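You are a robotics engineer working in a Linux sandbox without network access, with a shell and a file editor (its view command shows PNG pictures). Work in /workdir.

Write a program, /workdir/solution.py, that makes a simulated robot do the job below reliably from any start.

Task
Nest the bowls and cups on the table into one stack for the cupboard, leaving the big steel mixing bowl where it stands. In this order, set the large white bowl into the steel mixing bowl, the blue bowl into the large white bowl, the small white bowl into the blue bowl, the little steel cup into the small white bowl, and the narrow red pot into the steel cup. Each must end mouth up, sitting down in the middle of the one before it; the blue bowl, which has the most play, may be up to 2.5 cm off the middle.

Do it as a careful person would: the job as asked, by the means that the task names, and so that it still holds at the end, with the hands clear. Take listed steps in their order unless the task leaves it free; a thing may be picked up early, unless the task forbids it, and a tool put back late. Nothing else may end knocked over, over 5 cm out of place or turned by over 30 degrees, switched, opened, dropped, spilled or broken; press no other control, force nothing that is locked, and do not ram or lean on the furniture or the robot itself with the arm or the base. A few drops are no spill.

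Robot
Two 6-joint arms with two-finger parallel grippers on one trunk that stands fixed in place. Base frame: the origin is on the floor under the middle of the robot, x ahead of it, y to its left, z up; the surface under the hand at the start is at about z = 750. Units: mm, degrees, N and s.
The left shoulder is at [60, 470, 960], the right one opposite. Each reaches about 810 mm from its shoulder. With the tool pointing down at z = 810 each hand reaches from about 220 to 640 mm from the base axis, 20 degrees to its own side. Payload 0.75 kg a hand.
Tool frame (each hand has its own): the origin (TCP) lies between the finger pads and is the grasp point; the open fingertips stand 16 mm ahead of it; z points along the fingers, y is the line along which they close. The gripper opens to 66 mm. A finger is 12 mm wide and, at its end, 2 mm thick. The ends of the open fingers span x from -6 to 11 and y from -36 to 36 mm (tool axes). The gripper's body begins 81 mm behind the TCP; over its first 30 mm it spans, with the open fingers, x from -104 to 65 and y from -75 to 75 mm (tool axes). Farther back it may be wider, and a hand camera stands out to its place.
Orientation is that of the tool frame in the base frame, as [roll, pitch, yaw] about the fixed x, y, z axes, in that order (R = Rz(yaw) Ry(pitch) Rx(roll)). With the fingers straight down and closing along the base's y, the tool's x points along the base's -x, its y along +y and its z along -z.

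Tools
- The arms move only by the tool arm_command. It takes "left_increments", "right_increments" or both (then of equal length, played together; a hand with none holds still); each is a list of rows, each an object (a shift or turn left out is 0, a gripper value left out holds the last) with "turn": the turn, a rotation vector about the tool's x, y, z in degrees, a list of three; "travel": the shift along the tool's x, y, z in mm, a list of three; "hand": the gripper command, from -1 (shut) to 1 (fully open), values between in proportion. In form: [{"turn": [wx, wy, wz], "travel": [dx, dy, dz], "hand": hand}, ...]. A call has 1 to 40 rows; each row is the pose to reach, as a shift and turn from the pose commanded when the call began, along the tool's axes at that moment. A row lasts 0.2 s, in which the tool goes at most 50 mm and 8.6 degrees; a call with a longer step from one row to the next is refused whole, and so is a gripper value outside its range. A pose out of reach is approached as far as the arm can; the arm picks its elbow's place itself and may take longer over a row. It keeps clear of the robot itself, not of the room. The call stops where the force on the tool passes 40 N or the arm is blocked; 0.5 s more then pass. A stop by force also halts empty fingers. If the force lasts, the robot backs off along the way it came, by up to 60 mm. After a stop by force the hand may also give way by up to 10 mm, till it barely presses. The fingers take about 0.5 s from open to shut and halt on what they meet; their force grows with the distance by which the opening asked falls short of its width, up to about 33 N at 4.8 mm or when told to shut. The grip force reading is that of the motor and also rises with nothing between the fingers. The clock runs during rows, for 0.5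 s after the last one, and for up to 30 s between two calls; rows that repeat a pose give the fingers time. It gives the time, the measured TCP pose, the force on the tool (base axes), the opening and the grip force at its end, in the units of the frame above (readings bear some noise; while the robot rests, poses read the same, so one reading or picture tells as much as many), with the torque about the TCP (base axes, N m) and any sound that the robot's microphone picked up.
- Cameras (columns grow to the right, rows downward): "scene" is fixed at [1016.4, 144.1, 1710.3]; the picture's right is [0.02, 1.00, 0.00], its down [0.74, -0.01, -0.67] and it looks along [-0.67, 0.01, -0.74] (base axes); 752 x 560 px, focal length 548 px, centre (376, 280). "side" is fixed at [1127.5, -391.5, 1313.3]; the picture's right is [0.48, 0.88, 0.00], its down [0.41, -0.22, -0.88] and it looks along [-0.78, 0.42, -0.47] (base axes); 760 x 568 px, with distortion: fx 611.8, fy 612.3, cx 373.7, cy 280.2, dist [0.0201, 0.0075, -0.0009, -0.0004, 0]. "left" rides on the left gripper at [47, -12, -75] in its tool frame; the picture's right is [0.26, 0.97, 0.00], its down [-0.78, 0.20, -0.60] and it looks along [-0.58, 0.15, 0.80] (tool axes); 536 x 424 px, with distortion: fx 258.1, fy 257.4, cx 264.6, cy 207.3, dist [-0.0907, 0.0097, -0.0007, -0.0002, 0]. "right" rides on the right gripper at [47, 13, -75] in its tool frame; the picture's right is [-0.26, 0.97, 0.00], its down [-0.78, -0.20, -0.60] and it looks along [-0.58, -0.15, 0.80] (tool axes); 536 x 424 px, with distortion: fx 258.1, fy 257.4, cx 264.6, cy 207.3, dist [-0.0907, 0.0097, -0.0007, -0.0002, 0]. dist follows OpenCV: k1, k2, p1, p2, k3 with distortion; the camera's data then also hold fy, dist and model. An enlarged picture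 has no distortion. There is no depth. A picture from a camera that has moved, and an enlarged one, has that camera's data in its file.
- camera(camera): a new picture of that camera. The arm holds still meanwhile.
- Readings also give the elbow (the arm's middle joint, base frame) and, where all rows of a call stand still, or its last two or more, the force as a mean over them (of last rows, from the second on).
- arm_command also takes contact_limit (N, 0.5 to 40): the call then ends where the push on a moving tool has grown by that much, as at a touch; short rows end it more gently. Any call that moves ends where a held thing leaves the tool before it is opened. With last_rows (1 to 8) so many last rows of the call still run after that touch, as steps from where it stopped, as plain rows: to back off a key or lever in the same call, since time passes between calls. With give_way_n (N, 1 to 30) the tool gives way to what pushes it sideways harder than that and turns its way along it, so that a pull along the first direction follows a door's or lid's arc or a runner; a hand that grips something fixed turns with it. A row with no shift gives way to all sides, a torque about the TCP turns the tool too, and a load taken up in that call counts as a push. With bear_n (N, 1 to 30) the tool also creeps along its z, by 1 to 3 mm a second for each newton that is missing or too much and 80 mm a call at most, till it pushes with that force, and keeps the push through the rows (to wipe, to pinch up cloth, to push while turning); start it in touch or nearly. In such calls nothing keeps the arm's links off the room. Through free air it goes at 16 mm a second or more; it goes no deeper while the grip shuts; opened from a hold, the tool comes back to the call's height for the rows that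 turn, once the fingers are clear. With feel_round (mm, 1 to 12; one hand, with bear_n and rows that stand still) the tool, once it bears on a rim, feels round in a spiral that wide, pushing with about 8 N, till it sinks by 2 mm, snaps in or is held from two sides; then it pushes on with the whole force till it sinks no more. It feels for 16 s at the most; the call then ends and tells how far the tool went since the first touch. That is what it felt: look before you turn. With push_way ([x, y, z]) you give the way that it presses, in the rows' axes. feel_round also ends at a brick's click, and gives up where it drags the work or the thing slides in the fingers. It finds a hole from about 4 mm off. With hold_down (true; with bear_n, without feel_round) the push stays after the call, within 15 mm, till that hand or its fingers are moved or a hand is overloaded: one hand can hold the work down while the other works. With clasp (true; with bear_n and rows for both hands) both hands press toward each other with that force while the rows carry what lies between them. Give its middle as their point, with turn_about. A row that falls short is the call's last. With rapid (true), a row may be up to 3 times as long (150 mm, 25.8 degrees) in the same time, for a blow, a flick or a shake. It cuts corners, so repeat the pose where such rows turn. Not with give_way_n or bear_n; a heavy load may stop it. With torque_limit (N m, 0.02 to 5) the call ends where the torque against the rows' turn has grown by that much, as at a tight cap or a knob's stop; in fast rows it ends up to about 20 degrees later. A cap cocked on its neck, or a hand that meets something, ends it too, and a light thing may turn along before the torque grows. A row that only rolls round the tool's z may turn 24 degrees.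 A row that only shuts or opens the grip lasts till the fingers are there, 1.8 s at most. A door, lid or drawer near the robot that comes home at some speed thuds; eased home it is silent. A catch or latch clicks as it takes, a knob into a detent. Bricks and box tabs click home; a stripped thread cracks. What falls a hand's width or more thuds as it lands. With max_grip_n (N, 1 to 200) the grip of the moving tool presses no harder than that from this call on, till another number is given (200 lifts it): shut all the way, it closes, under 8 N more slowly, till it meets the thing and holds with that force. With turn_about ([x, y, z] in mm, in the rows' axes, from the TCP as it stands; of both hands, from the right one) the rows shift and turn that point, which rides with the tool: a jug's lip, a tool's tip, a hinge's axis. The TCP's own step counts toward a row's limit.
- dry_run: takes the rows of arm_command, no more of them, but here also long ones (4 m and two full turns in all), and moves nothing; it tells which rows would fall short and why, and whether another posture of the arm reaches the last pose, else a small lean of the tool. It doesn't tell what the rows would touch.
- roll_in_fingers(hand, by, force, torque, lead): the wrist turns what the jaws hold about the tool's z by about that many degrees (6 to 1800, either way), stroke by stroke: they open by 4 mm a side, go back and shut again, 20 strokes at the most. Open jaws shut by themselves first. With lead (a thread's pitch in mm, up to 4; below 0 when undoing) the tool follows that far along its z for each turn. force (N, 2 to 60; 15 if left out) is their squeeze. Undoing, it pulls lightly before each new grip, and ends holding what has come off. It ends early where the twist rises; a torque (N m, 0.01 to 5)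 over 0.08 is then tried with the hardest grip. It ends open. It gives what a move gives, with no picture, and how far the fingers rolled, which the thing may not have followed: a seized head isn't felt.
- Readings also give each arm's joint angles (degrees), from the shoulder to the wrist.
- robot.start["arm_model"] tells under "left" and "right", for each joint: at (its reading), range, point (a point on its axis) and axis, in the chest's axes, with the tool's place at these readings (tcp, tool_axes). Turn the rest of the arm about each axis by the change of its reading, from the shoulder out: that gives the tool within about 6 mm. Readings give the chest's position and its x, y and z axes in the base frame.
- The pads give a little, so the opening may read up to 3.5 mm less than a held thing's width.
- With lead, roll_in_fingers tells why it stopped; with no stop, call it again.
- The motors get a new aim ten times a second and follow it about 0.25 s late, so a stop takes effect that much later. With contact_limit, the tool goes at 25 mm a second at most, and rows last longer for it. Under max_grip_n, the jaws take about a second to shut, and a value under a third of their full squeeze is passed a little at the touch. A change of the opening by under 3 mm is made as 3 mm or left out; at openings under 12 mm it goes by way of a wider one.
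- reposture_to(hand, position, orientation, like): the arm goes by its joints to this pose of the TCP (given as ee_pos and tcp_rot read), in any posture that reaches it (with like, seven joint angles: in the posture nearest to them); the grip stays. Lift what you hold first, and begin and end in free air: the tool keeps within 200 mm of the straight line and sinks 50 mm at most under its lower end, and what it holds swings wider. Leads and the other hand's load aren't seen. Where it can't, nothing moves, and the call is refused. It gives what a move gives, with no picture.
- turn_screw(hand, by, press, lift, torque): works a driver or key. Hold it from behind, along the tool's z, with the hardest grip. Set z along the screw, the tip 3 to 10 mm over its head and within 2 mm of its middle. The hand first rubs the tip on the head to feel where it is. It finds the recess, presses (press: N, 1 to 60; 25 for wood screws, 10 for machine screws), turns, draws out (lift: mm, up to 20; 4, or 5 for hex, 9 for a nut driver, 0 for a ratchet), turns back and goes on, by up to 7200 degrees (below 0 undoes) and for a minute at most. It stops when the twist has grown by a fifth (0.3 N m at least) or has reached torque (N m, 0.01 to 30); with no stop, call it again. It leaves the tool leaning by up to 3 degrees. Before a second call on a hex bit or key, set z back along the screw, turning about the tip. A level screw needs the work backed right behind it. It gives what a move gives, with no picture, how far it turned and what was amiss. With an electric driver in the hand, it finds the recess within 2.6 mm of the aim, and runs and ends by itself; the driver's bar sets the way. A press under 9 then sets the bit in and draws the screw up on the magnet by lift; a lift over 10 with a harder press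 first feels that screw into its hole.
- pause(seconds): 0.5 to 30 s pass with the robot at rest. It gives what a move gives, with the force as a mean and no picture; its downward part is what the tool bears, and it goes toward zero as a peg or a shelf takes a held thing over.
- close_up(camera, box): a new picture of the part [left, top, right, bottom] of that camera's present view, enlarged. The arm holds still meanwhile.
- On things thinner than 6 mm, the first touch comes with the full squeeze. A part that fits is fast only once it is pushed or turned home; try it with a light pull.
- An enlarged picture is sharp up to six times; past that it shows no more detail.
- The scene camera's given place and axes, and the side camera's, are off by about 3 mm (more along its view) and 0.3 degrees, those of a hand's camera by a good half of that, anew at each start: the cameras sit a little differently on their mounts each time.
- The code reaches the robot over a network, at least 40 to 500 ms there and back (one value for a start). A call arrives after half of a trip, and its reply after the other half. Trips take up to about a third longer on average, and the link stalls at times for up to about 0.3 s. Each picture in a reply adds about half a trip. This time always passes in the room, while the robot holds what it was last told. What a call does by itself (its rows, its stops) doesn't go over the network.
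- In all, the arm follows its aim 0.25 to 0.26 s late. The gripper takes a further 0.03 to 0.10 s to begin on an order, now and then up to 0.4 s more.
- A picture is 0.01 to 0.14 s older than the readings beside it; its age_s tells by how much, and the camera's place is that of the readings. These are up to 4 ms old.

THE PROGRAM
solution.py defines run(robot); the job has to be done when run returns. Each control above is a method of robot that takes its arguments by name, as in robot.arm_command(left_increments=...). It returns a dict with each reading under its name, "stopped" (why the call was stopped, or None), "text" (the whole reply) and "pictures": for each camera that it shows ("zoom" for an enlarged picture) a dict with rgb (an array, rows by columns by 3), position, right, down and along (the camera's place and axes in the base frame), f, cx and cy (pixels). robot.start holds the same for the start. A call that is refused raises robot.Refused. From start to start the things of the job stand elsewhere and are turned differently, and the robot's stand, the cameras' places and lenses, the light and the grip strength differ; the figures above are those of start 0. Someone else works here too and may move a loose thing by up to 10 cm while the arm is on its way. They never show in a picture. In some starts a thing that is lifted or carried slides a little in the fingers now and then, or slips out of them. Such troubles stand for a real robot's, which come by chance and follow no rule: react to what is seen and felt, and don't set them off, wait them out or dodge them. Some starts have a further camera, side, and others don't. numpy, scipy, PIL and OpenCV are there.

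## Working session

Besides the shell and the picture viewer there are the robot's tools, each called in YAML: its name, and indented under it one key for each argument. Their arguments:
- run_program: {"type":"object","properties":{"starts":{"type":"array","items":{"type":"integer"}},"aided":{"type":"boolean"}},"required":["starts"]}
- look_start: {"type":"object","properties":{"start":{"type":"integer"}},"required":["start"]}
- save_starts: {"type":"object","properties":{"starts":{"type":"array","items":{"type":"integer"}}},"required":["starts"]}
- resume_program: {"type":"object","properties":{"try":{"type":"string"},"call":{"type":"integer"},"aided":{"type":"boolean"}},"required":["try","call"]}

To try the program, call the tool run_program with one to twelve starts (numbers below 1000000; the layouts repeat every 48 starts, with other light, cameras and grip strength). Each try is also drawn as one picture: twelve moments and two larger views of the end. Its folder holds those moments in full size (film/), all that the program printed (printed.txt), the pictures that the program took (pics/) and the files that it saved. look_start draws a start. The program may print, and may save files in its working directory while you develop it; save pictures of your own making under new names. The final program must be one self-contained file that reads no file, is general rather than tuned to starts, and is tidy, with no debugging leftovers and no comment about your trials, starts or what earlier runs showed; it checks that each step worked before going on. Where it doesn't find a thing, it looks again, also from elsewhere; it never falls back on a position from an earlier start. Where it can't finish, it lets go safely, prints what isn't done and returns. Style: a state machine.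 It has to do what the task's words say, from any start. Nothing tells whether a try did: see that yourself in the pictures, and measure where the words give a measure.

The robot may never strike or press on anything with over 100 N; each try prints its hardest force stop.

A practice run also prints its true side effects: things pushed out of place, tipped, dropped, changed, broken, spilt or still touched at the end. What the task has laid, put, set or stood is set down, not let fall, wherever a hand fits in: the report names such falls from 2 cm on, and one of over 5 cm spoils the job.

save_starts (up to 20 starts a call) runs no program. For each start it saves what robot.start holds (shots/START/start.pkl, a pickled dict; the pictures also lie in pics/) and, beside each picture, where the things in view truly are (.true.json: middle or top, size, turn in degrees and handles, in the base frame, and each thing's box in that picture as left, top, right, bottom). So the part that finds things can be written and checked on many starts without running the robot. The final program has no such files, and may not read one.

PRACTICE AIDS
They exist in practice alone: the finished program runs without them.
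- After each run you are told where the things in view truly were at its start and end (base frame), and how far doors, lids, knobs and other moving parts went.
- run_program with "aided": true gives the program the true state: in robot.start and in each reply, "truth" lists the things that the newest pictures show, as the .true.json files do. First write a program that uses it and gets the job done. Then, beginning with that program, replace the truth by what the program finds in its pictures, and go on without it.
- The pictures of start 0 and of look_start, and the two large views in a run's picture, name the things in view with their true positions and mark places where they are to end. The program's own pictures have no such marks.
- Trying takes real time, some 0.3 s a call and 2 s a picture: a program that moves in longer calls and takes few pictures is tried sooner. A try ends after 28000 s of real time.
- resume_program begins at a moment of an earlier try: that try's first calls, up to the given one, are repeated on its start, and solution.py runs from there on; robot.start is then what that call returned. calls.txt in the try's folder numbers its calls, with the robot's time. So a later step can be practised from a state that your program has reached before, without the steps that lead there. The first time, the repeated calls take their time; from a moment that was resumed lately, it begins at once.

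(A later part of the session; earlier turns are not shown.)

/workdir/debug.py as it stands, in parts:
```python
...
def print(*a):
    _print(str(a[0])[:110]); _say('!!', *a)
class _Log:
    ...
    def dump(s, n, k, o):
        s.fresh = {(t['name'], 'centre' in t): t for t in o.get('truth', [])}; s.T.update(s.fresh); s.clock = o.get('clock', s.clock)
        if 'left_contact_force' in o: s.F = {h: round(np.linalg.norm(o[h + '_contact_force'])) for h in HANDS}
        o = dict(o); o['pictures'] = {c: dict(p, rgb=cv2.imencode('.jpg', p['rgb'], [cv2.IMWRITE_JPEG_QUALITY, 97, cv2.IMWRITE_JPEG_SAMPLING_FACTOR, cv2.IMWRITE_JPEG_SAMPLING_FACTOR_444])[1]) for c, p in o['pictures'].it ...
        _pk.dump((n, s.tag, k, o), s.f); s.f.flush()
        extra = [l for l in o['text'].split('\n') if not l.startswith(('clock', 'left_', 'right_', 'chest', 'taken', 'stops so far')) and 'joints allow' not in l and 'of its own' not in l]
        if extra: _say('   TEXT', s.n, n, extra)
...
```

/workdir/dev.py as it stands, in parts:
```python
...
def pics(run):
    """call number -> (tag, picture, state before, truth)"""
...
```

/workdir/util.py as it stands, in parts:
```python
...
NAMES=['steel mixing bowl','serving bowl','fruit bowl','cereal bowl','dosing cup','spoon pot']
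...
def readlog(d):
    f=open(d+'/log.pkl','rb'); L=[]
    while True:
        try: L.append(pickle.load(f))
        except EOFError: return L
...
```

```bash
cd /workdir && cat debug.py && cat exp10.py && cat exp9.py && ls runs | tail -12
```

```text
# ======================= development only =======================
import pickle as _pk, time as _time
np.set_printoptions(precision=1, suppress=True, linewidth=250)
_N = dict(zip(STACK, ['steel mixing bowl', 'serving bowl', 'fruit bowl', 'cereal bowl', 'dosing cup', 'spoon pot']))
_F = dict(zip(STACK, ['mixing bowl', 'serving bowl', 'fruit bowl', 'bowl', 'grinder cup', None]))
_out = open('dbg.txt', 'w'); _print = print
def _say(*a):
    import re
    _print(re.sub(r'\[ ', '[', re.sub(r' +', ' ', ' '.join(str(x) for x in a))), file=_out, flush=True)
def print(*a):
    _print(str(a[0])[:110]); _say('!!', *a)
class _Log:
    def __init__(s, robot):
        s.r = robot; s.start = robot.start; s.Refused = robot.Refused; s.f = open('log.pkl', 'wb'); s.tag = ''; s.n = 0; s.clock = 0; s.T = {}; s.fresh = {}
        s.dump('start', {}, robot.start)
    def dump(s, n, k, o):
        s.fresh = {(t['name'], 'centre' in t): t for t in o.get('truth', [])}; s.T.update(s.fresh); s.clock = o.get('clock', s.clock)
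        if 'left_contact_force' in o: s.F = {h: round(np.linalg.norm(o[h + '_contact_force'])) for h in HANDS}
        o = dict(o); o['pictures'] = {c: dict(p, rgb=cv2.imencode('.jpg', p['rgb'], [cv2.IMWRITE_JPEG_QUALITY, 97, cv2.IMWRITE_JPEG_SAMPLING_FACTOR, cv2.IMWRITE_JPEG_SAMPLING_FACTOR_444])[1]) for c, p in o['pictures'].items()}
        _pk.dump((n, s.tag, k, o), s.f); s.f.flush()
        extra = [l for l in o['text'].split('\n') if not l.startswith(('clock', 'left_', 'right_', 'chest', 'taken', 'stops so far')) and 'joints allow' not in l and 'of its own' not in l]
        if extra: _say('   TEXT', s.n, n, extra)
    def __getattr__(s, n):
        def call(**k):
            o = getattr(s.r, n)(**k); s.n += 1; s.dump(n, k, o); return o
        return call
def _cmp(log, rim, T=None):
    T = T or log.fresh
    t = T.get((_N[rim.vessel], True))
    mid = rim.centre - rim.axis * rim.vessel.height / 2
    txt = f'mid {mid} ax {np.degrees(rim.axis[:2])}'
    if t:
        txt += f" err {mid - t['centre']} T.tilt {t['tilt']}"
        f = T.get((_F[rim.vessel], False))
        if f and t['tilt']: txt += f" {np.degrees(unit(np.array(t['centre']) - f['top'])[:2]).round()}"
    return txt
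def _draw(view, rims, name):
    im = np.ascontiguousarray(view.rgb[:, :, ::-1].clip(0, 255).astype(np.uint8))
    for r in rims:
        for e in contours(view, r, rims)[:1]:
            for u in e.pixels: cv2.circle(im, (int(u[0] * 16), int(u[1] * 16)), 14, (0, 255, 0), -1, cv2.LINE_AA, 4)
    cv2.imwrite(name, im)
def _patch():
    look = Job.look
    def look2(s, arm, *a, **k):
        before = arm.errors.copy(); t = _time.process_time()
        _pk.dump(('state', s.robot.tag, dict(hand=arm.hand, level=s.level, rims=[(STACK.index(r.vessel), r.centre, r.axis) for r in s.known], held=arm.held and (STACK.index(arm.held.vessel), arm.held.centre, arm.held.axis), errors=before, cov=arm.covariance.copy(), gap=arm.gap, looked=arm.looked_from), {'pictures': {}}), s.robot.f)
        view, seen = look(s, arm, *a, **k)
        rims = s.known + ([arm.held.moved(arm.tool)] if arm.held else [])
        su = ' '.join(f'{STACK.index(r.vessel)}:{a:.1f}/{b:.2f}' for r in rims for a, b in [support(view, r, rims)] if a > 0.05)
        _say(f' {s.robot.n} look', arm.hand[0], 'corr', motion_between(arm.true_pose(arm.joints, before), arm.tool), su, f'{_time.process_time() - t:.1f}s')
        if arm.held: _say('      held', arm.held.centre, np.degrees(arm.held.axis[:2]), 'gap', arm.gap, _cmp(s.robot, rims[-1]))
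        _draw(view, rims, f'v{s.robot.n:03d}_{s.robot.tag}.jpg')
        return view, seen
    Job.look = look2
    lc = Job.look_closely
    def lc2(s, *a, **k):
        s.closeup = lc(s, *a, **k); return s.closeup
    Job.look_closely = lc2
    watch = Job.watch_load
    def watch2(s, *a, **k):
        n = s.robot.n
        try: watch(s, *a, **k)
        finally:
            if s.robot.n > n + 1 and hasattr(s, 'closeup'):
                rims = s.known + s.carried; _draw(s.closeup, rims, f'v{s.robot.n:03d}_afar.jpg')
                _say(f' {s.robot.n} afar', '%.1f/%.2f' % support(s.closeup, s.arm.load, rims), _cmp(s.robot, s.arm.load))
    Job.watch_load = watch2
    go = Arm.go
    def go2(s, goal, *a, **k):
        try:
            go(s, goal, *a, **k)
        finally: _say(f' {s.robot.n} go', s.hand[0], s.tool[:3, 3].round(), s.joints.round(), 'miss', motion_between(s.as_read(goal), s.as_read(s.joints)), 'F', s.robot.F[s.hand])
    Arm.go = go2
    def spy(name, show):
        f = globals()[name]
        def g(*a, **k):
            t = _time.process_time(); r = f(*a, **k)
            if r or name != 'plan_tipping': _say('     ', name, show(r), f'{_time.process_time() - t:.1f}s')
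            return r
        globals()[name] = g
    spy('plan_dragging', lambda r: r and f'{r[0].hand} {motion_between(r[1][2], r[1][-1])}')
    spy('search_lying', lambda r: r[0] and f'{r[0].middle} h {r[0].heading:.0f} tilt {r[0].tilt:.0f} {r[1]:.2f}')
    spy('plan_tipping', lambda r: r and f'{r[0].hand} z {r[1][0][:3, 2] * 100} x {r[1][0][:3, 0] * 100}')
    import functools
    def wrap(name):
        f = getattr(Job, name)
        @functools.wraps(f)
        def g(s):
            s.robot.tag = name; _say(f'== {name} {s.vessel.name} call {s.robot.n} t={s.robot.clock}')
            r = f(s)
            if name == 'choose' and s.pinch: _say('   pinch', s.arm.hand, s.pinch.swing, s.pinch.bite, s.pinch.outward)
            if name == 'seek':
                t = s.robot.T.get((_N[s.vessel], True)); f2 = s.robot.T.get((_F[s.vessel], False)); d = f2 and np.array(t['centre']) - f2['top']
                _say('   SEEK', r.__name__, r.__name__ == 'stand_up' and (s.fallen.middle, round(s.fallen.heading), round(s.fallen.tilt)), 'true', t['centre'], t['tilt'], f2 and round(np.degrees(np.arctan2(d[1], d[0]))))
            if name == 'carry': _say('   setting', round(s.setting.cost), s.setting.rock, s.setting.short)
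            if name == 'inspect':
                v = s.closeup; rims = [s.rims[x] for x in STACK if x in s.rims and np.hypot(*(s.rims[x].centre - s.rims[STACK[0]].centre)[:2]) < 120]
                _draw(v, rims, f'v{s.robot.n:03d}_inspect.jpg')
                for x in rims:
                    t = s.robot.T.get((_N[x.vessel], True))
                    _say('   STACK', x.vessel.name[:9], '%.1f/%.2f' % support(v, x, rims), _cmp(s.robot, x, s.robot.T), t and t['centre'])
            return r
        setattr(Job, name, g)
    names = list(Job.__dict__); names = names[names.index('prepare'):names.index('give_up') + 1]
    for name in names: wrap(name)
_patch()
def run(robot):
    Job(_Log(robot)).run()

_lift = Job.lift; _drops = {}; _rng = None
def lift(s):
    """dev harness: drop vessels on purpose so that they land on their sides"""
    v, arm = s.vessel, s.arm
    if v in (SMALL_BOWL, STEEL_CUP, RED_POT) and _drops.get(v, 0) < (3 if v.narrow else 1) and not (s.fallen and s.fallen.vessel is v):
        _drops[v] = _drops.get(v, 0) + 1
        arm.move(arm.raised(arm.tool, 100 * UP), pace=14)
        for _ in range(40):
            tool = twist(np.r_[0, 0, 0, _rng.uniform(45, 75) * turn(2, _rng.uniform(0, 360))[:, 0]], arm.load.middle) @ arm.tool
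            j = arm.joints_for(tool)
            if joint_room(leg(arm.joints, j, 30)) > 3 and joint_room(j) > 18 and j[2] > 65 and min(clearance(tool, s.known, 40)) > 15 and wrist_of(arm.plain(tool))[2] > 10 and room_for(arm.held.moved(tool), s.known) > 5:
                arm.move(tool, pace=20); break
        arm.take_load(None); arm.set_gap(40); s.robot.pause(seconds=1)
        arm.move(shifted(arm.tool, -35 * arm.tool[:3, 2]), pace=30)
        s.troubles[v] -= 1
        raise Trouble(f'DROPPED {v.name}')
    return _lift(s)
Job.lift = lift
def run(robot):
    global _rng
    _rng = np.random.default_rng(int(abs(robot.start['left_ee_pos'][0]) * 10))
    Job(_Log(robot)).run()

def _resumed(robot):
    start = dict(robot.pause(seconds=0.5)); start['pictures'] = {c: robot.camera(camera=c)['pictures'][c] for c in ('scene', 'left', 'right')}
    class R:
        def __getattr__(s, n): return getattr(robot, n)
    r = R(); r.start = start
    return _Log(r)

def run(robot):
    job = Job(_resumed(robot)); job.search_table(job.scene)
    for arm in job.arms:
        arm.get_in_step(); job.search_table(job.overlook(arm, OVERLOOKS[0])[0])
    T = job.robot.T
    for vessel in STACK[::-1]:
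        t = T.get((_N[vessel], True))
        if t and t['tilt'] > 30:
            job.rims.pop(vessel, None); job.level = STACK.index(vessel)
            job.homes[vessel] = Rim(vessel, np.r_[np.array(t['centre'][:2]) + [25, -40], 750 + vessel.height], UP)
            try:
                job.seek(); _print(vessel.name, job.fallen.middle, job.fallen.axis.round(2) * 100, t['centre'])
                job.stand_up()
            except Trouble as e:
                print(e); job.park(job.arm)
            job.look_from_room(); _print(T[_N[vessel], True])
031_start38
031_start42
031_start43
031_start44
032_start38
032_start43
032_start44
032_start45
033_start38
033_start44
033_start46
033_start47
```

```bash
cd /workdir && for s in 38 44; do echo "#### $s"; grep -n "SEEK\|!!\|plan_tipping\|plan_dragging\|== seek\|== stand_up" runs/033_start$s/dbg.txt | cut -c1-200; done; ls runs/033_start38 | head -20
```

```text
#### 38
108:!! lift: DROPPED small white bowl
172:!! lift: DROPPED steel cup
182:== seek steel cup call 133 t=236.1
203: SEEK stand_up (array([336.3, -57.1, 787.5]), 30, 87) true [331.0, -52.0, 786.0] 87 28
204:== stand_up steel cup call 152 t=318.5
205: plan_tipping left z [50.9 -29.4 -80.9] x [50. 86.6 0. ] 0.2s
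206: plan_dragging right [-23.6 -6.4 0. -0. 0. 30. ] 0.9s
220:== seek steel cup call 166 t=353.9
241: SEEK stand_up (array([312.3, -49.1, 787.5]), 57, 87) true [306.0, -43.0, 786.0] 86 58
242:== stand_up steel cup call 185 t=429.5
243: plan_tipping left z [49.3 -32. -80.9] x [54.5 83.9 0. ] 0.2s
259:== seek steel cup call 201 t=467.6
280: SEEK stand_up (array([293.6, -90.3, 787.5]), 75, 87) true [288.0, -86.0, 786.0] 86 74
281:== stand_up steel cup call 220 t=538.2
282: plan_tipping left z [25.2 -33.6 -90.8] x [33.6 91. -24.3] 0.3s
298:== seek steel cup call 237 t=587.3
319: SEEK stand_up (array([284.1, -123.6, 787.5]), 81, 87) true [278.0, -120.0, 786.0] 86 83
320:== stand_up steel cup call 256 t=658.0
321: plan_tipping right z [0. -0. -100.] x [-15.6 -98.8 0. ] 0.2s
337:== seek steel cup call 272 t=693.8
358: SEEK stand_up (array([278.8, -163.6, 787.5]), 81, 87) true [271.0, -160.0, 786.0] 86 81
359:== stand_up steel cup call 291 t=762.5
360: plan_tipping right z [0. -0. -100.] x [-15.6 -98.8 0. ] 0.2s
376:== seek steel cup call 307 t=796.8
394: SEEK stand_up (array([272.1, -200.8, 787.5]), 81, 87) true [264.0, -196.0, 786.0] 86 82
395:== stand_up steel cup call 323 t=848.3
396: plan_tipping right z [0. -0. -100.] x [-15.6 -98.8 0. ] 0.3s
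397: plan_dragging right [0. 60. 0. 0. 0. 0.] 0.9s
411:== seek steel cup call 337 t=878.6
426: SEEK stand_up (array([340.3, -315.6, 787.5]), -60, 87) true [333.0, -312.0, 786.0] 87 -57
427:== stand_up steel cup call 350 t=914.9
428: plan_tipping right z [-25. 43.3 -86.6] x [43.3 -75. -50. ] 0.2s
444:== seek steel cup call 366 t=946.9
465:!! seek: the steel cup is not to be found
473:== seek steel cup call 391 t=1024.0
487:!! seek: the right arm cannot go there
489:!! Not done: not in the stack: steel cup, red pot
#### 44
108:!! lift: DROPPED small white bowl
172:!! lift: DROPPED steel cup
196:!! lift: DROPPED steel cup
220:!! lift: DROPPED steel cup
230:== seek steel cup call 172 t=395.7
251:!! seek: the steel cup is not to be found
259:== seek steel cup call 197 t=485.9
271: SEEK stand_up (array([507. , 181.1, 787.5]), 18, 87) true [514.0, 173.0, 786.0] 87 17
272:== stand_up steel cup call 207 t=527.5
273: plan_tipping left z [10.6 -32.5 -94. ] x [95.1 30.9 0. ] 0.1s
289:== seek steel cup call 223 t=571.6
304: SEEK stand_up (array([484. , 165.8, 787.5]), 24, 87) true [487.0, 166.0, 786.0] 86 23
305:== stand_up steel cup call 236 t=621.0
306: plan_tipping left z [-3.6 -34. -94. ] x [-99.5 10.5 0. ] 0.1s
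307: plan_dragging left [-25.1 -12.5 0. -0. -0. -30. ] 0.2s
321:== seek steel cup call 250 t=672.7
336: SEEK stand_up (array([490.7, 165.6, 787.5]), 15, 87) true [494.0, 158.0, 786.0] 87 16
337:== stand_up steel cup call 263 t=721.9
338: plan_tipping left z [8.9 -33. -94. ] x [96.6 25.9 0. ] 0.1s
354:== seek steel cup call 279 t=764.8
372: SEEK stand_up (array([464. , 160.8, 787.5]), 21, 87) true [465.0, 153.0, 786.0] 86 21
373:== stand_up steel cup call 295 t=831.8
374: plan_tipping left z [-12.3 -40.1 -90.8] x [93.3 26.4 -24.3] 0.1s
390:== seek steel cup call 311 t=878.6
408: SEEK stand_up (array([430.7, 147.1, 787.5]), 27, 87) true [432.0, 141.0, 786.0] 86 27
409:== stand_up steel cup call 327 t=940.6
410: plan_tipping left z [-8.1 -41.2 -90.8] x [90.1 36. -24.3] 0.1s
426:== seek steel cup call 343 t=982.8
444: SEEK stand_up (array([365.2, 116.6, 801.3]), 45, 41) true [366.0, 106.0, 800.0] 41 52
445:== stand_up steel cup call 359 t=1048.0
446: plan_tipping left z [-14.4 -56.3 -81.4] x [73.3 49.1 -47. ] 0.2s
462:== seek steel cup call 375 t=1087.4
480:!! seek: the steel cup is not to be found
482:!! Not done: not in the stack: steel cup, red pot
calls.txt
dbg.txt
film
film.png
log.pkl
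pics
printed.txt
solution.py
v002_prepare.jpg
v006_prepare.jpg
v012_approach.jpg
v014_approach.jpg
v017_approach.jpg
v019_grip.jpg
v021_lift.jpg
v022_afar.jpg
v025_lower.jpg
v027_lower.jpg
v028_afar.jpg
v030_lower.jpg
```

```bash
cd /workdir && for s in 46 47; do echo "#### $s"; grep -n "SEEK\|!!\|plan_tipping\|plan_dragging" runs/033_start$s/dbg.txt | cut -c1-200 | head -40; done
```

```text
#### 46
108:!! lift: DROPPED small white bowl
173:!! lift: DROPPED steel cup
201: SEEK stand_up (array([246.3, 179.8, 787.5]), 111, 87) true [237.0, 174.0, 786.0] 87 109
203: plan_tipping left z [-21.6 -36. -90.8] x [-42.9 87. -24.3] 0.4s
240: SEEK stand_up (array([262.3, 146.5, 787.5]), 105, 87) true [253.0, 142.0, 786.0] 86 104
242: plan_tipping left z [6.7 -25. -96.6] x [-25. 93.3 -25.9] 0.2s
262: SEEK choose False true [275.0, 45.0, 788.0] 0 0
311:!! approach: the red pot is not where it was
336:!! lift: DROPPED red pot
362:!! lift: DROPPED red pot
388:!! lift: DROPPED red pot
413:!! lift: stopped in row 8 (right hand): the held thing left the tool; the commanded pose is now the measured one
466:!! Done: all five are nested in the steel mixing bowl
#### 47
105:!! lift: DROPPED small white bowl
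170:!! lift: DROPPED steel cup
195:!! lift: DROPPED steel cup
225: SEEK stand_up (array([249.7, 20.2, 787.5]), -147, 87) true [250.0, 21.0, 786.0] 87 -147
227: plan_tipping right z [-9.2 61.7 -78.1] x [-89.3 -39.8 -20.9] 0.5s
264: SEEK stand_up (array([329.7, 77.2, 787.5]), -144, 87) true [331.0, 78.0, 786.0] 87 -141
266: plan_tipping left z [10.5 23.6 -96.6] x [39.3 88.2 25.9] 0.4s
267: plan_dragging right [-21.6 19.5 0. 0. -0. 30. ] 0.7s
302: SEEK stand_up (array([320.5, 108.2, 787.5]), -165, 87) true [323.0, 108.0, 786.0] 86 -163
304: plan_tipping left z [-0. 0. -100.] x [70.7 70.7 0. ] 0.3s
305: plan_dragging left [-30.4 30.7 0. -0. 0. 30. ] 0.7s
319:!! stand_up: the left arm cannot go there
322:!! recover: the left arm cannot go there
325:!! recover: the left arm cannot go there
328:!! recover: the left arm cannot go there
331:!! recover: the left arm cannot go there
334:!! recover: the left arm cannot go there
337:!! recover: the left arm cannot go there
340:!! recover: the left arm cannot go there
343:!! recover: the left arm cannot go there
346:!! recover: the left arm cannot go there
349:!! clear_hands: the left arm cannot go there
351:!! clear_hands: the left arm cannot go there
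353:!! clear_hands: the left arm cannot go there
354:!! Not done: not in the stack: steel cup, red pot
```

```bash
cd /workdir && sed -n 444,489p runs/033_start38/dbg.txt | cut -c1-190; echo; sed -n 230,258p runs/033_start44/dbg.txt | cut -c1-190;  echo; sed -n 462,482p runs/033_start44/dbg.txt | cut -c1-190; echo; sed -n 303,325p runs/033_start47/dbg.txt | cut -c1-190; cat t_seekdata.py t_lying.py t_tip.py
```

```text
== seek steel cup call 366 t=946.9
 368 go l [339. 39. 944.] [51. 45. 46. 20. 103. -127.] miss [-0.1 1.5 0.7 0.4 -0.1 -0. ] F 3
 369 look l corr [1.4 -2.9 0.6 0.2 -0.1 -0.1] 0:0.2/0.99 5:0.3/1.00 1:0.1/1.00 0.1s
 370 go l [294. 548. 1090.] [-20. -25. 110. 0. 90. -90.] miss [0.3 -0.5 0.1 -0.2 -0.1 -0.3] F 14
 371 go l [164. 120. 942.] [79. -9. 128. -13. 36. 28.] miss [0.6 1.3 -1.1 0.2 0.1 0.1] F 8
 372 look l corr [1.9 -1.4 -0. 0. 0.5 0.2] 0:0.4/0.94 5:0.4/0.57 1:0.4/0.86 2:0.1/0.00 3:0.2/0.77 0.4s
 373 go l [298. 548. 1092.] [-20. -25. 109. -0. 90. -90.] miss [2. 1.1 3. 0.4 -0.6 0.2] F 9
 374 go r [164. -75. 944.] [81. 2. 115. -16. 41. 28.] miss [0.9 0.3 0.9 -0. 0. -0.3] F 9
 375 look r corr [1.8 -0.5 0.8 -0. 0.1 -0. ] 0:0.3/0.63 1:0.2/1.00 0.2s
 376 go r [298. -555. 1087.] [-20. -25. 110. 0. 90. -90.] miss [-0.5 0.1 -1.1 0.3 -0.1 -0.3] F 8
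 377 go l [276. 118. 943.] [48. 7. 109. 28. 57. -86.] miss [1.4 -0.4 -0.2 0.1 -0. -0.1] F 15
 378 look l corr [-3. 2.8 -0.3 -0.2 -0.4 0. ] 0:0.1/0.83 5:0.7/0.56 1:0.2/1.00 2:0.2/0.10 3:0.4/1.00 0.6s
 379 go l [293. 551. 1090.] [-20. -25. 110. 0. 90. -90.] miss [0.3 0.7 1. -0.1 -0.1 0. ] F 10
 380 go r [105. 22. 944.] [91. 31. 69. -15. 81. 91.] miss [-1. 0.1 -0.8 -0.2 0.4 0. ] F 21
 381 look r corr [-0.2 -0. 0.9 -0.2 0. 0. ] 0:1.0/0.54 1:1.0/0.92 2:0.1/0.05 3:0.6/0.76 0.2s
 382 go r [298. -555. 1089.] [-20. -25. 110. 0. 90. -90.] miss [0.2 0. -0.6 0.1 0.1 -0.2] F 12
 383 go r [275. -75. 943.] [54. 15. 97. 24. 60. -79.] miss [0.2 0.1 -0.2 -0.1 -0.3 -0. ] F 14
 384 look r corr [-0.9 -0.9 0. -0.1 0. 0.1] 0:0.3/0.81 1:0.3/1.00 2:0.2/0.77 3:0.1/1.00 0.2s
 385 go r [297. -555. 1089.] [-20. -25. 110. 0. 90. -90.] miss [0.3 1. -0.4 0.2 0.2 0. ] F 8
 search_lying [187.1 29.7 795.6] h -90 tilt 70 0.13 3.4s
 search_lying [185.8 24.7 791.9] h -87 tilt 78 0.15 0.8s
!! seek: the steel cup is not to be found
== recover steel cup call 385 t=1017.9
== inspect steel cup call 386 t=1024.0
 STACK steel mix 1.0/0.75 mid [485.3 -4.6 812.4] ax [0. 0.] err [5.3 -3.6 0.4] T.tilt 0 [480.0, -1.0, 812.0]
 STACK large whi 1.0/1.00 mid [485.8 -8.7 812. ] ax [-0.1 -0.2] err [5.8 -3.7 -0. ] T.tilt 0 [480.0, -5.0, 812.0]
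 STACK blue bowl 1.0/0.61 mid [488.6 -15.1 800.5] ax [-0. 0.1] err [5.6 -4.1 -0.5] T.tilt 0 [483.0, -11.0, 801.0]
 STACK small whi 1.0/1.00 mid [487.1 -13.6 810.5] ax [-0.3 -0.1] err [6.1 -3.6 0.5] T.tilt 0 [481.0, -10.0, 810.0]
== survey steel cup call 388 t=1024.0
== seek steel cup call 391 t=1024.0
 393 go l [329. 39. 942.] [51. 43. 50. 20. 101. -128.] miss [-1.5 1.5 -1.5 0.2 0.1 0. ] F 16
 394 look l corr [0. 0. 0. 0. 0. 0.] 0:0.1/0.46 5:0.1/0.14 0.1s
 395 go l [293. 549. 1089.] [-20. -25. 110. 0. 90. -90.] miss [0. -0.8 0.1 -0.4 -0. -0. ] F 13
 396 go l [146. 127. 941.] [83. -10. 129. -15. 37. 33.] miss [-0.9 0.9 -2.3 0.6 -0.1 0.2] F 7
 397 look l corr [3. -2.7 0.3 0.2 0.4 -0. ] 0:0.4/0.96 5:0.5/0.56 1:0.4/0.89 3:0.2/0.69 0.5s
 398 go l [297. 547. 1092.] [-20. -25. 110. 0. 90. -90.] miss [1.6 -0.4 2.4 -0.1 -0.6 0.1] F 8
 399 go r [148. -69. 943.] [84. 3. 115. -18. 41. 32.] miss [0.8 -1.6 -0.4 -0.3 -0.2 -0.1] F 12
 400 look r corr [-0.7 0.3 0.4 0.1 0.2 0.1] 0:0.3/0.76 0.2s
 401 go r [296. -556. 1089.] [-20. -25. 110. 0. 90. -91.] miss [-0.4 -0.3 -0.7 0.2 -0.3 0.2] F 8
 402 go l [260. 126. 944.] [49. 4. 113. 29. 56. -86.] miss [1.4 -0.7 1. -0.3 -0.3 0.1] F 13
 403 look l corr [-3.9 2.4 0.8 -0.1 -0.3 0.1] 0:0.1/1.00 5:0.5/0.57 1:0.2/1.00 2:0.2/0.08 3:0.3/0.97 0.4s
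 404 go l [292. 549. 1092.] [-20. -25. 110. 0. 90. -90.] miss [0.4 -0.8 1.6 -0.1 -0.4 -0.4] F 9
 404 go r [296. -556. 1089.] [-20. -25. 110. 0. 90. -91.] miss [201.4 -590.4 143.6 -13.1 9.6 67.3] F 7
!! seek: the right arm cannot go there
== give_up steel cup call 404 t=1076.2
!! Not done: not in the stack: steel cup, red pot

== seek steel cup call 172 t=395.7
 174 go l [372. 323. 943.] [20. 18. 92. 9. 95. -163.] miss [0. -0. -0.1 0.2 -0.1 -0.1] F 17
 175 look l corr [0. 0. 0. 0. 0. 0.] 0.1s
 176 go l [282. 557. 1083.] [-20. -25. 110. -0. 90. -90.] miss [-0.9 0.2 -1.3 0. 0.5 -0.1] F 7
 177 go l [140. 228. 944.] [75. -30. 144. -8. 43. 18.] miss [-0.4 0.3 0.6 0.3 -0.2 0.1] F 9
 178 look l corr [1.5 -2.6 0.8 0.1 0.6 -0.1] 0:0.6/0.74 1:0.6/0.88 3:0.4/0.98 0.2s
 179 go l [285. 554. 1084.] [-20. -25. 110. 0. 90. -90.] miss [0.6 -1.1 -0.8 -0.3 -0.2 0.1] F 14
 180 go r [139. 33. 943.] [85. 18. 92. -14. 46. 30.] miss [-0.6 -1.1 -0.3 -0.4 0. 0.1] F 16
 181 look r corr [0. 0. 0. 0. 0. 0.] 0:0.1/0.83 1:0.1/1.00 3:0.1/0.53 0.2s
 182 go r [284. -554. 1088.] [-20. -25. 110. -0. 90. -90.] miss [0. 0.5 0.7 -0.1 -0.2 -0.3] F 9
 183 go l [253. 229. 944.] [34. -6. 124. 29. 64. -101.] miss [1.4 0.6 0.6 0.1 -0.2 -0.2] F 9
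 184 look l corr [3.1 3.6 0.9 0.2 -0. -0.7] 0:0.1/1.00 5:0.5/0.59 1:0.1/1.00 3:0.2/0.87 0.5s
 185 go l [287. 559. 1087.] [-20. -25. 110. 0. 90. -90.] miss [-0.4 -0.5 0.4 -0.1 -0.1 0. ] F 10
 186 go l [77. 131. 944.] [86. 1. 112. 1. 68. 84.] miss [0.6 -0.5 -0.3 0.1 0.2 -0.4] F 14
 187 look l corr [0.9 1.6 1. 0.2 0.2 0.2] 0:0.5/0.47 1:0.5/1.00 2:0.1/0.01 3:0.3/0.90 0.2s
 188 go l [288. 560. 1087.] [-20. -25. 110. -0. 90. -90.] miss [0. -0.5 -0.4 0. -0.1 0.3] F 11
 189 go r [253. 35. 942.] [61. 29. 75. 24. 62. -69.] miss [1.1 0.4 -1. 0.1 -0.2 -0.1] F 19
 190 look r corr [0. 0. 0. 0. 0. 0.] 0:0.1/0.67 0.2s
 191 go r [284. -555. 1087.] [-20. -25. 110. 0. 90. -90.] miss [-0.3 -0.3 0.1 0.1 -0. 0.1] F 12
 search_lying [184. 127.1 801. ] h 75 tilt 37 0.17 3.4s
 search_lying [177.7 123.3 801.3] h 75 tilt 41 0.19 0.7s
!! seek: the steel cup is not to be found
== recover steel cup call 191 t=479.1
== inspect steel cup call 192 t=485.9
 STACK steel mix 1.0/0.94 mid [477.5 2.4 812.4] ax [0. 0.] err [-2.5 2.4 0.4] T.tilt 0 [480.0, 0.0, 812.0]
 STACK large whi 1.0/1.00 mid [477.5 -1.2 812. ] ax [-0. -0.1] err [-2.5 3.8 -0. ] T.tilt 0 [480.0, -5.0, 812.0]
 STACK blue bowl 1.0/0.98 mid [486.7 5.5 800.5] ax [0.1 0. ] err [-3.3 3.5 -0.5] T.tilt 0 [490.0, 2.0, 801.0]
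 STACK small whi 1.0/1.00 mid [484.5 7.4 810.5] ax [0.2 -0.1] err [-2.5 3.4 -0.5] T.tilt 0 [487.0, 4.0, 811.0]
== survey steel cup call 194 t=485.9

== seek steel cup call 375 t=1087.4
 377 go l [379. 314. 943.] [22. 20. 90. 10. 94. -162.] miss [-0.5 -1.6 -0.7 0.1 -0.1 -0.5] F 18
 378 look l corr [0. 0. 0. 0. 0. 0.] 0.1s
 379 go l [286. 567. 1086.] [-20. -25. 110. 0. 90. -90.] miss [-0.5 -0.8 -0.8 -0.2 0.2 -0. ] F 11
 380 go l [212. 413. 944.] [13. -40. 148. 11. 65. -53.] miss [0.2 0.2 0. 0.3 0.1 -0.2] F 12
 381 look l corr [-0.4 -0.7 0.1 -0.1 -0.3 -0.2] 0:1.0/0.73 1:1.0/0.94 3:0.5/0.80 0.2s
 382 go l [287. 568. 1086.] [-20. -25. 110. 0. 90. -90.] miss [0.1 0.7 -1.2 -0.2 0.2 0.2] F 14
 383 go l [324. 412. 942.] [-2. -3. 121. 23. 78. -131.] miss [-0.2 -0.2 -0.8 -0.1 0.3 -0. ] F 5
 384 look l corr [0. 0. 0. 0. 0. 0.] 5:1.0/0.36 0.8s
 385 go l [287. 567. 1089.] [-20. -25. 110. 0. 90. -90.] miss [0.4 -0.5 1.6 -0.1 -0.1 -0.2] F 11
 386 go l [228. -13. 944.] [79. 31. 71. -24. 75. 83.] miss [-0.4 -0.3 1.2 -0.1 0.1 -0.3] F 23
 387 look l corr [1.6 1.4 0.3 -0.2 0.4 -0.1] 0:0.7/0.92 1:0.8/0.94 2:0.3/0.56 3:1.0/0.90 0.2s
 388 go l [287. 568. 1087.] [-20. -25. 110. 0. 90. -90.] miss [-1.1 -0.1 -0.3 -0.1 -0.1 0.1] F 11
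 389 go r [397. -110. 943.] [36. 25. 82. 27. 71. -95.] miss [1.1 -0.7 0. -0.1 -0.3 0.1] F 18
 390 look r corr [1.1 2.1 0.1 -0.4 -0.2 -0.1] 0:0.4/0.60 1:0.5/0.98 2:0.6/0.92 3:0.7/1.00 0.2s
 391 go r [285. -544. 1086.] [-20. -25. 110. 0. 90. -90.] miss [-0.1 -1.1 0.2 0.1 -0.1 -0.2] F 14
 search_lying [368. 19.1 795.6] h 45 tilt 70 0.22 3.2s
 search_lying [366.7 26.6 791.9] h 42 tilt 78 0.25 0.7s
!! seek: the steel cup is not to be found
== give_up steel cup call 391 t=1143.6
!! Not done: not in the stack: steel cup, red pot

== stand_up steel cup call 237 t=631.7
 plan_tipping left z [-0. 0. -100.] x [70.7 70.7 0. ] 0.3s
 plan_dragging left [-30.4 30.7 0. -0. 0. 30. ] 0.7s
 238 go l [275. 96. 943.] [69. 15. 96. -21. 67. 93.] miss [0.2 0.4 -0.2 -0.1 0. -0. ] F 15
 239 look l corr [-1. -0.7 0.7 -0. -0.1 -0. ] 0:0.5/0.98 1:0.4/1.00 2:0.2/0.68 3:0.4/1.00 0.2s
 240 go l [304. 104. 859.] [65. 23. 101. -25. 53. 95.] miss [0.1 -0. -1.5 -0.1 -0.2 -0.1] F 7
 241 look l corr [-0.1 0.3 -1. -0.5 0.1 0. ] 0:0.4/0.97 1:0.4/1.00 3:0.2/0.83 0.2s
 search_lying [319.5 107.2 787.5] h -165 tilt 87 0.52 0.0s
 242 go l [304. 102. 860.] [65. 23. 101. -24. 55. 95.] miss [0.8 -0.3 -0.6 -0.1 -0. 0.2] F 16
 243 go l [321. 104. 820.] [63. 28. 101. -27. 48. 97.] miss [-0.1 -3.9 11.6 -0.7 -0.8 -0.4] F 21
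 245 go l [319. 107. 820.] [63. 28. 103. -28. 47. 101.] miss [7.5 -9.5 11.1 -2.2 -1.4 -0.1] F 24
 246 go l [311. 120. 819.] [64. 27. 104. -28. 50. 109.] miss [8.2 -6. 10.6 -1.5 -1.6 -0.1] F 23
 247 go l [303. 129. 819.] [64. 27. 104. -26. 53. 116.] miss [6.6 -3. 10.4 -1. -1.5 -0.4] F 22
 248 go l [296. 135. 819.] [64. 28. 102. -23. 57. 124.] miss [5. -2.9 10.4 -0.7 -0.7 -0.4] F 22
 250 go l [288. 135. 935.] [65. 17. 95. -19. 76. 115.] miss [-7.7 -0.1 -9.7 0.9 1.7 -0.3] F 10
 250 go l [288. 135. 935.] [65. 17. 95. -19. 76. 115.] miss [-1. -419.6 -152.6 -10.7 -21. 112.7] F 10
!! stand_up: the left arm cannot go there
== recover steel cup call 250 t=664.4
 252 go l [288. 135. 935.] [65. 17. 95. -19. 76. 115.] miss [-1. -419.6 -152.5 -10.7 -21. 112.7] F 9
!! recover: the left arm cannot go there
== recover steel cup call 252 t=667.3
 254 go l [288. 135. 935.] [65. 17. 95. -19. 76. 115.] miss [-1. -419.6 -152.5 -10.7 -21. 112.7] F 10
!! recover: the left arm cannot go there
from dev import *
import pickle
os.makedirs('seek',exist_ok=True)
for run in sys.argv[1:]:
    P=pics(run); groups=[]
    for n in [n for n in P if isinstance(n,int) and P[n][0]=='seek']:
        if P[n][4]=='scene': groups.append([])
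        elif groups: groups[-1].append(n)
    last=np.zeros(3); cnt=0
    for g in groups:
        if not g: continue
        T={t['name']:t for n in g for t in P[n][3]}; k=P[g[0]][2]['level']; t=T.get(NAMES[k])
        if not t or t['tilt']<10 or np.linalg.norm(t['centre']-last)<8 or cnt>=8: continue
        last=np.array(t['centre']); vs=[]; cnt+=1
        for n in g:
            job,arm=restore(P,n); v=job.look(arm)[0]; vs.append((P[n][1],v.frame,v.clear))
        f=T.get([0,0,0,'bowl','grinder cup',0][k]); d=f and np.array(t['centre'])-f['top']
        pickle.dump((k,t['centre'],t['tilt'],f and np.degrees(np.arctan2(d[1],d[0])),[(STACK.index(r.vessel),r.centre,r.axis) for r in job.known],vs),open(f'seek/{run.split("/")[1].replace("_start","_")}_{g[0]}.pkl','wb'))
    del P
from dev import *
import pickle
def cases(pat='*'):
    for f in sorted(glob.glob(f'seek/{pat}.pkl')):
        k,c,tilt,h,oth,vs=pickle.load(open(f,'rb')); views=[]
        for p,fr,cl in vs: v=View(p); v.frame,v.clear=fr,cl; views.append(v)
        yield f[5:-4],STACK[k],np.array(c),tilt,h,[Rim(STACK[i],a,b) for i,a,b in oth],views
if __name__=='__main__':
  for name,v,c,tilt,h,oth,views in cases(*sys.argv[1:2]):
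    r=search_fallen(views,v,c+[8,-8,0],oth)
    print(name,v.name[:5],tilt,len(views),r and ((r.middle-c)[:2].round(),round((r.heading-(h or 0)+180)%360-180),round(r.tilt)))
from dev import *
import time, collections
class R: pass
rng=np.random.default_rng(int(sys.argv[1])); C=collections.Counter()
for n in range(int(sys.argv[2])):
    i=int(rng.integers(48)); s,T=load(i); r=R(); r.start=s; arms=[Arm(r,h) for h in HANDS]; rims=true_rims(T)
    feet=[x.foot[:2] for x in rims]; table=np.min(feet,0)-15,np.max(feet,0)+15
    k=int(rng.choice([int(c) for c in sys.argv[3]])); v=STACK[k]; home=rims[k]
    for j in range(1,k): rims[j]=seat_in(rims[j-1],STACK[j])
    oth=rims[:k]+rims[k+1:]
    while True:
        rim=lying(v,home.middle+rng.normal(size=3)*50,rng.uniform(-180,180),90-v.lean if v.narrow else 53)
        if room_for(rim,oth)>-2 and rim.middle[0]>rims[0].centre[0]-272: break
    t=time.time()
    res='tip' if plan_tipping(arms,rim,oth,table) else 'pinch' if rim.tilt<72 and plan_pinch(arms,rim,seat_in(rims[k-1],v),oth) else 'drag' if v.narrow and plan_dragging(arms,rim,oth,table) else 'tight' if plan_tipping(arms,rim,oth,table,-25) else 'NONE'
    C[k,res]+=1
    if res in('NONE','tight'): print(i,k,res,rim.middle.round(),round(rim.heading),'stack',rims[0].centre[:2],'room',round(room_for(rim,oth)),f'{time.time()-t:.1f}s')
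print(sorted(C.items()))
```

```bash
cd /workdir && cat dev.py mont.py ed.py && python3 - <<'EOF'
from dev import *
import cv2
ims=[]
for run,n in (('runs/033_start38',367),('runs/033_start44',173),('runs/033_start44',376)):
    P=pics(run); p=P[n][1]; print(P[n][0],P[n][4])
    ims.append(cv2.resize(p['rgb'][240:480,160:560,::-1],None,fx=1.6,fy=1.6))
    del P
cv2.imwrite('/tmp/m.jpg',np.vstack(ims))
EOF
```

```text
import glob
from util import *
from mont import mont
import types,sys
_m=types.ModuleType('sol'); sys.modules['sol']=_m
exec(compile(''.join(open(f).read() for f in sorted(glob.glob('/workdir/src/*.py'))),'sol','exec'),_m.__dict__)
globals().update({k:v for k,v in _m.__dict__.items() if not k.startswith('__')})
np.set_printoptions(precision=2,suppress=True,linewidth=200)
def true_rims(T): return [Rim(v,np.r_[T[n]['centre'][:2],T[n]['foot_top_z'][0]+v.height],UP) for v,n in zip(STACK,NAMES)]
def draw(view,rims,obst=(),col=(0,255,0),im=None,s=2):
    if im is None:
        im=cv2.resize(view.rgb[:,:,::-1].clip(0,255).astype(np.uint8),None,fx=s,fy=s,interpolation=cv2.INTER_CUBIC)
    for r in rims:
        for e in contours(view,r,list(rims)+list(obst)):
            if e.worth<1: continue
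            for u in (e.pixels+0.5)*s-0.5: cv2.circle(im,(int(u[0]*16),int(u[1]*16)),24,col,-1,cv2.LINE_AA,4)
    return im
def pics(run):
    """call number -> (tag, picture, state before, truth)"""
    out={}; n=-1; st=None
    for name,tag,k,o in readlog(run):
        if name=='state': st=k; continue
        n+=1
        for c,p in o['pictures'].items():
            p=dict(p,rgb=cv2.imdecode(p['rgb'],1))
            if n==0: out['start_'+c]=p
            else: out[n]=(tag,p,st if c in HANDS else None,o.get('truth'),c)
        if n==0: out['start']=dict(o,pictures={c:out['start_'+c] for c in o['pictures']})
    return out
class FakeRobot:
    def __init__(s,P): s.start=P['start']; s.P=P
    def camera(s,camera): return {'pictures':{camera:s.pic}}
    def close_up(s,camera,box): return {'pictures':{'zoom':s.zoom}}
def restore(P,n):
    tag,p,st,truth,c=P[n]
    r=FakeRobot(P); r.pic=p
    job=Job(r); arm=job.arms[HANDS.index(st['hand'])]; job.arm=arm
    job.level=st['level']; job.rims={STACK[i]:Rim(STACK[i],c,a) for i,c,a in st['rims']}
    arm.errors=st['errors'].copy(); arm.covariance=st['cov'].copy(); arm.gap=st['gap']; arm.looked_from=st['looked']
    arm.held=st['held'] and Rim(STACK[st['held'][0]],*st['held'][1:])
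    return job,arm
import sys, cv2, numpy as np
def mont(ims,cols,w,out,labels=None):
    h=int(w*0.75); t=[]
    for k,im in enumerate(ims):
        if isinstance(im,str):
            lab=im.split('/')[-1]; im=cv2.imread(im)
        else: lab=labels[k] if labels else str(k)
        s=min(w/im.shape[1],h/im.shape[0])
        r=cv2.resize(im,None,fx=s,fy=s,interpolation=cv2.INTER_AREA if s<1 else cv2.INTER_CUBIC)
        c=np.zeros((h,w,3),np.uint8); c[:min(h,r.shape[0]),:min(w,r.shape[1])]=r[:h,:w]
        cv2.putText(c,lab,(4,16),0,0.5,(0,255,0),1); t.append(c)
    while len(t)%cols: t.append(np.zeros((h,w,3),np.uint8))
    cv2.imwrite(out,np.vstack([np.hstack(t[i:i+cols]) for i in range(0,len(t),cols)]),[cv2.IMWRITE_JPEG_QUALITY,92])
if __name__=='__main__':
    mont(sys.argv[3:],int(sys.argv[1]),int(sys.argv[2]),'/tmp/m.jpg')
def edit(p, pairs):
    s=open(p).read()
    for a,b in pairs:
        assert s.count(a)==1,(p,a,s.count(a))
        s=s.replace(a,b)
    open(p,'w').write(s)
def tail(p, marker, text):
    s=open(p).read(); open(p,'w').write(s[:s.index(marker)]+text)
seek scene
seek scene
seek scene
```

View /tmp/m.jpg

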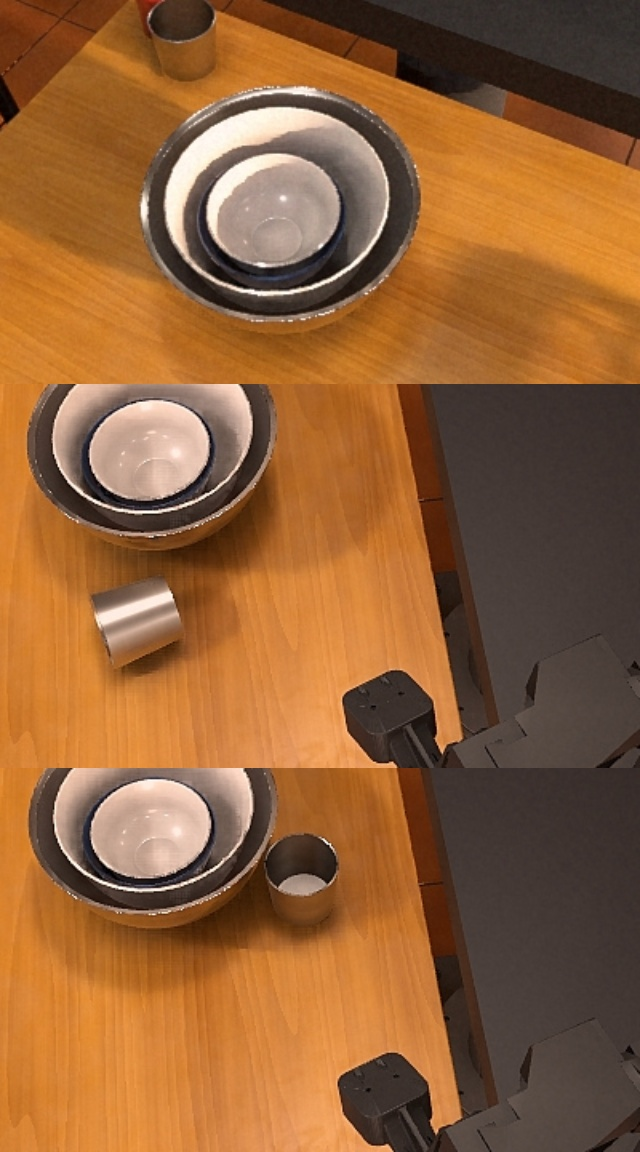

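```bash
cd /workdir && cat > t_evdata.py <<'EOF'
from dev import *
import pickle
out=[]
for run in sorted(glob.glob('runs/03[1-9]_*')):
    if not os.path.exists(run+'/log.pkl'): continue
    L=list(readlog(run)); back=None; st=None; T={}; cnt=0; last=np.zeros(3); home={}
    for name,tag,k,o in L:
        if name=='state': st=k; continue
        for t in o.get('truth') or []:
            if 'centre' in t: T[t['name']]=t; home.setdefault(t['name'],t['centre'])
        p=o['pictures'].get('scene')
        if p is None: continue
        if tag=='survey' and back is None: back=p
        if tag=='seek' and back is not None:
            t=T[NAMES[st['level']]]
            if np.linalg.norm(t['centre']-last)>8:
                last=np.array(t['centre']); out.append((run,back,p,st['level'],st['rims'],t['centre'],t['tilt'],home[NAMES[st['level']]])); cnt+=1
    print(run,cnt)
pickle.dump(out,open('seek_scene.pk','wb'))
EOF
python3 t_evdata.py
```

```text
runs/031_start38 1
runs/031_start42 0
runs/031_start43 4
runs/031_start44 1
runs/032_start38 12
runs/032_start43 10
runs/032_start44 3
runs/032_start45 6
runs/033_start38 8
runs/033_start44 7
runs/033_start46 3
runs/033_start47 3
```

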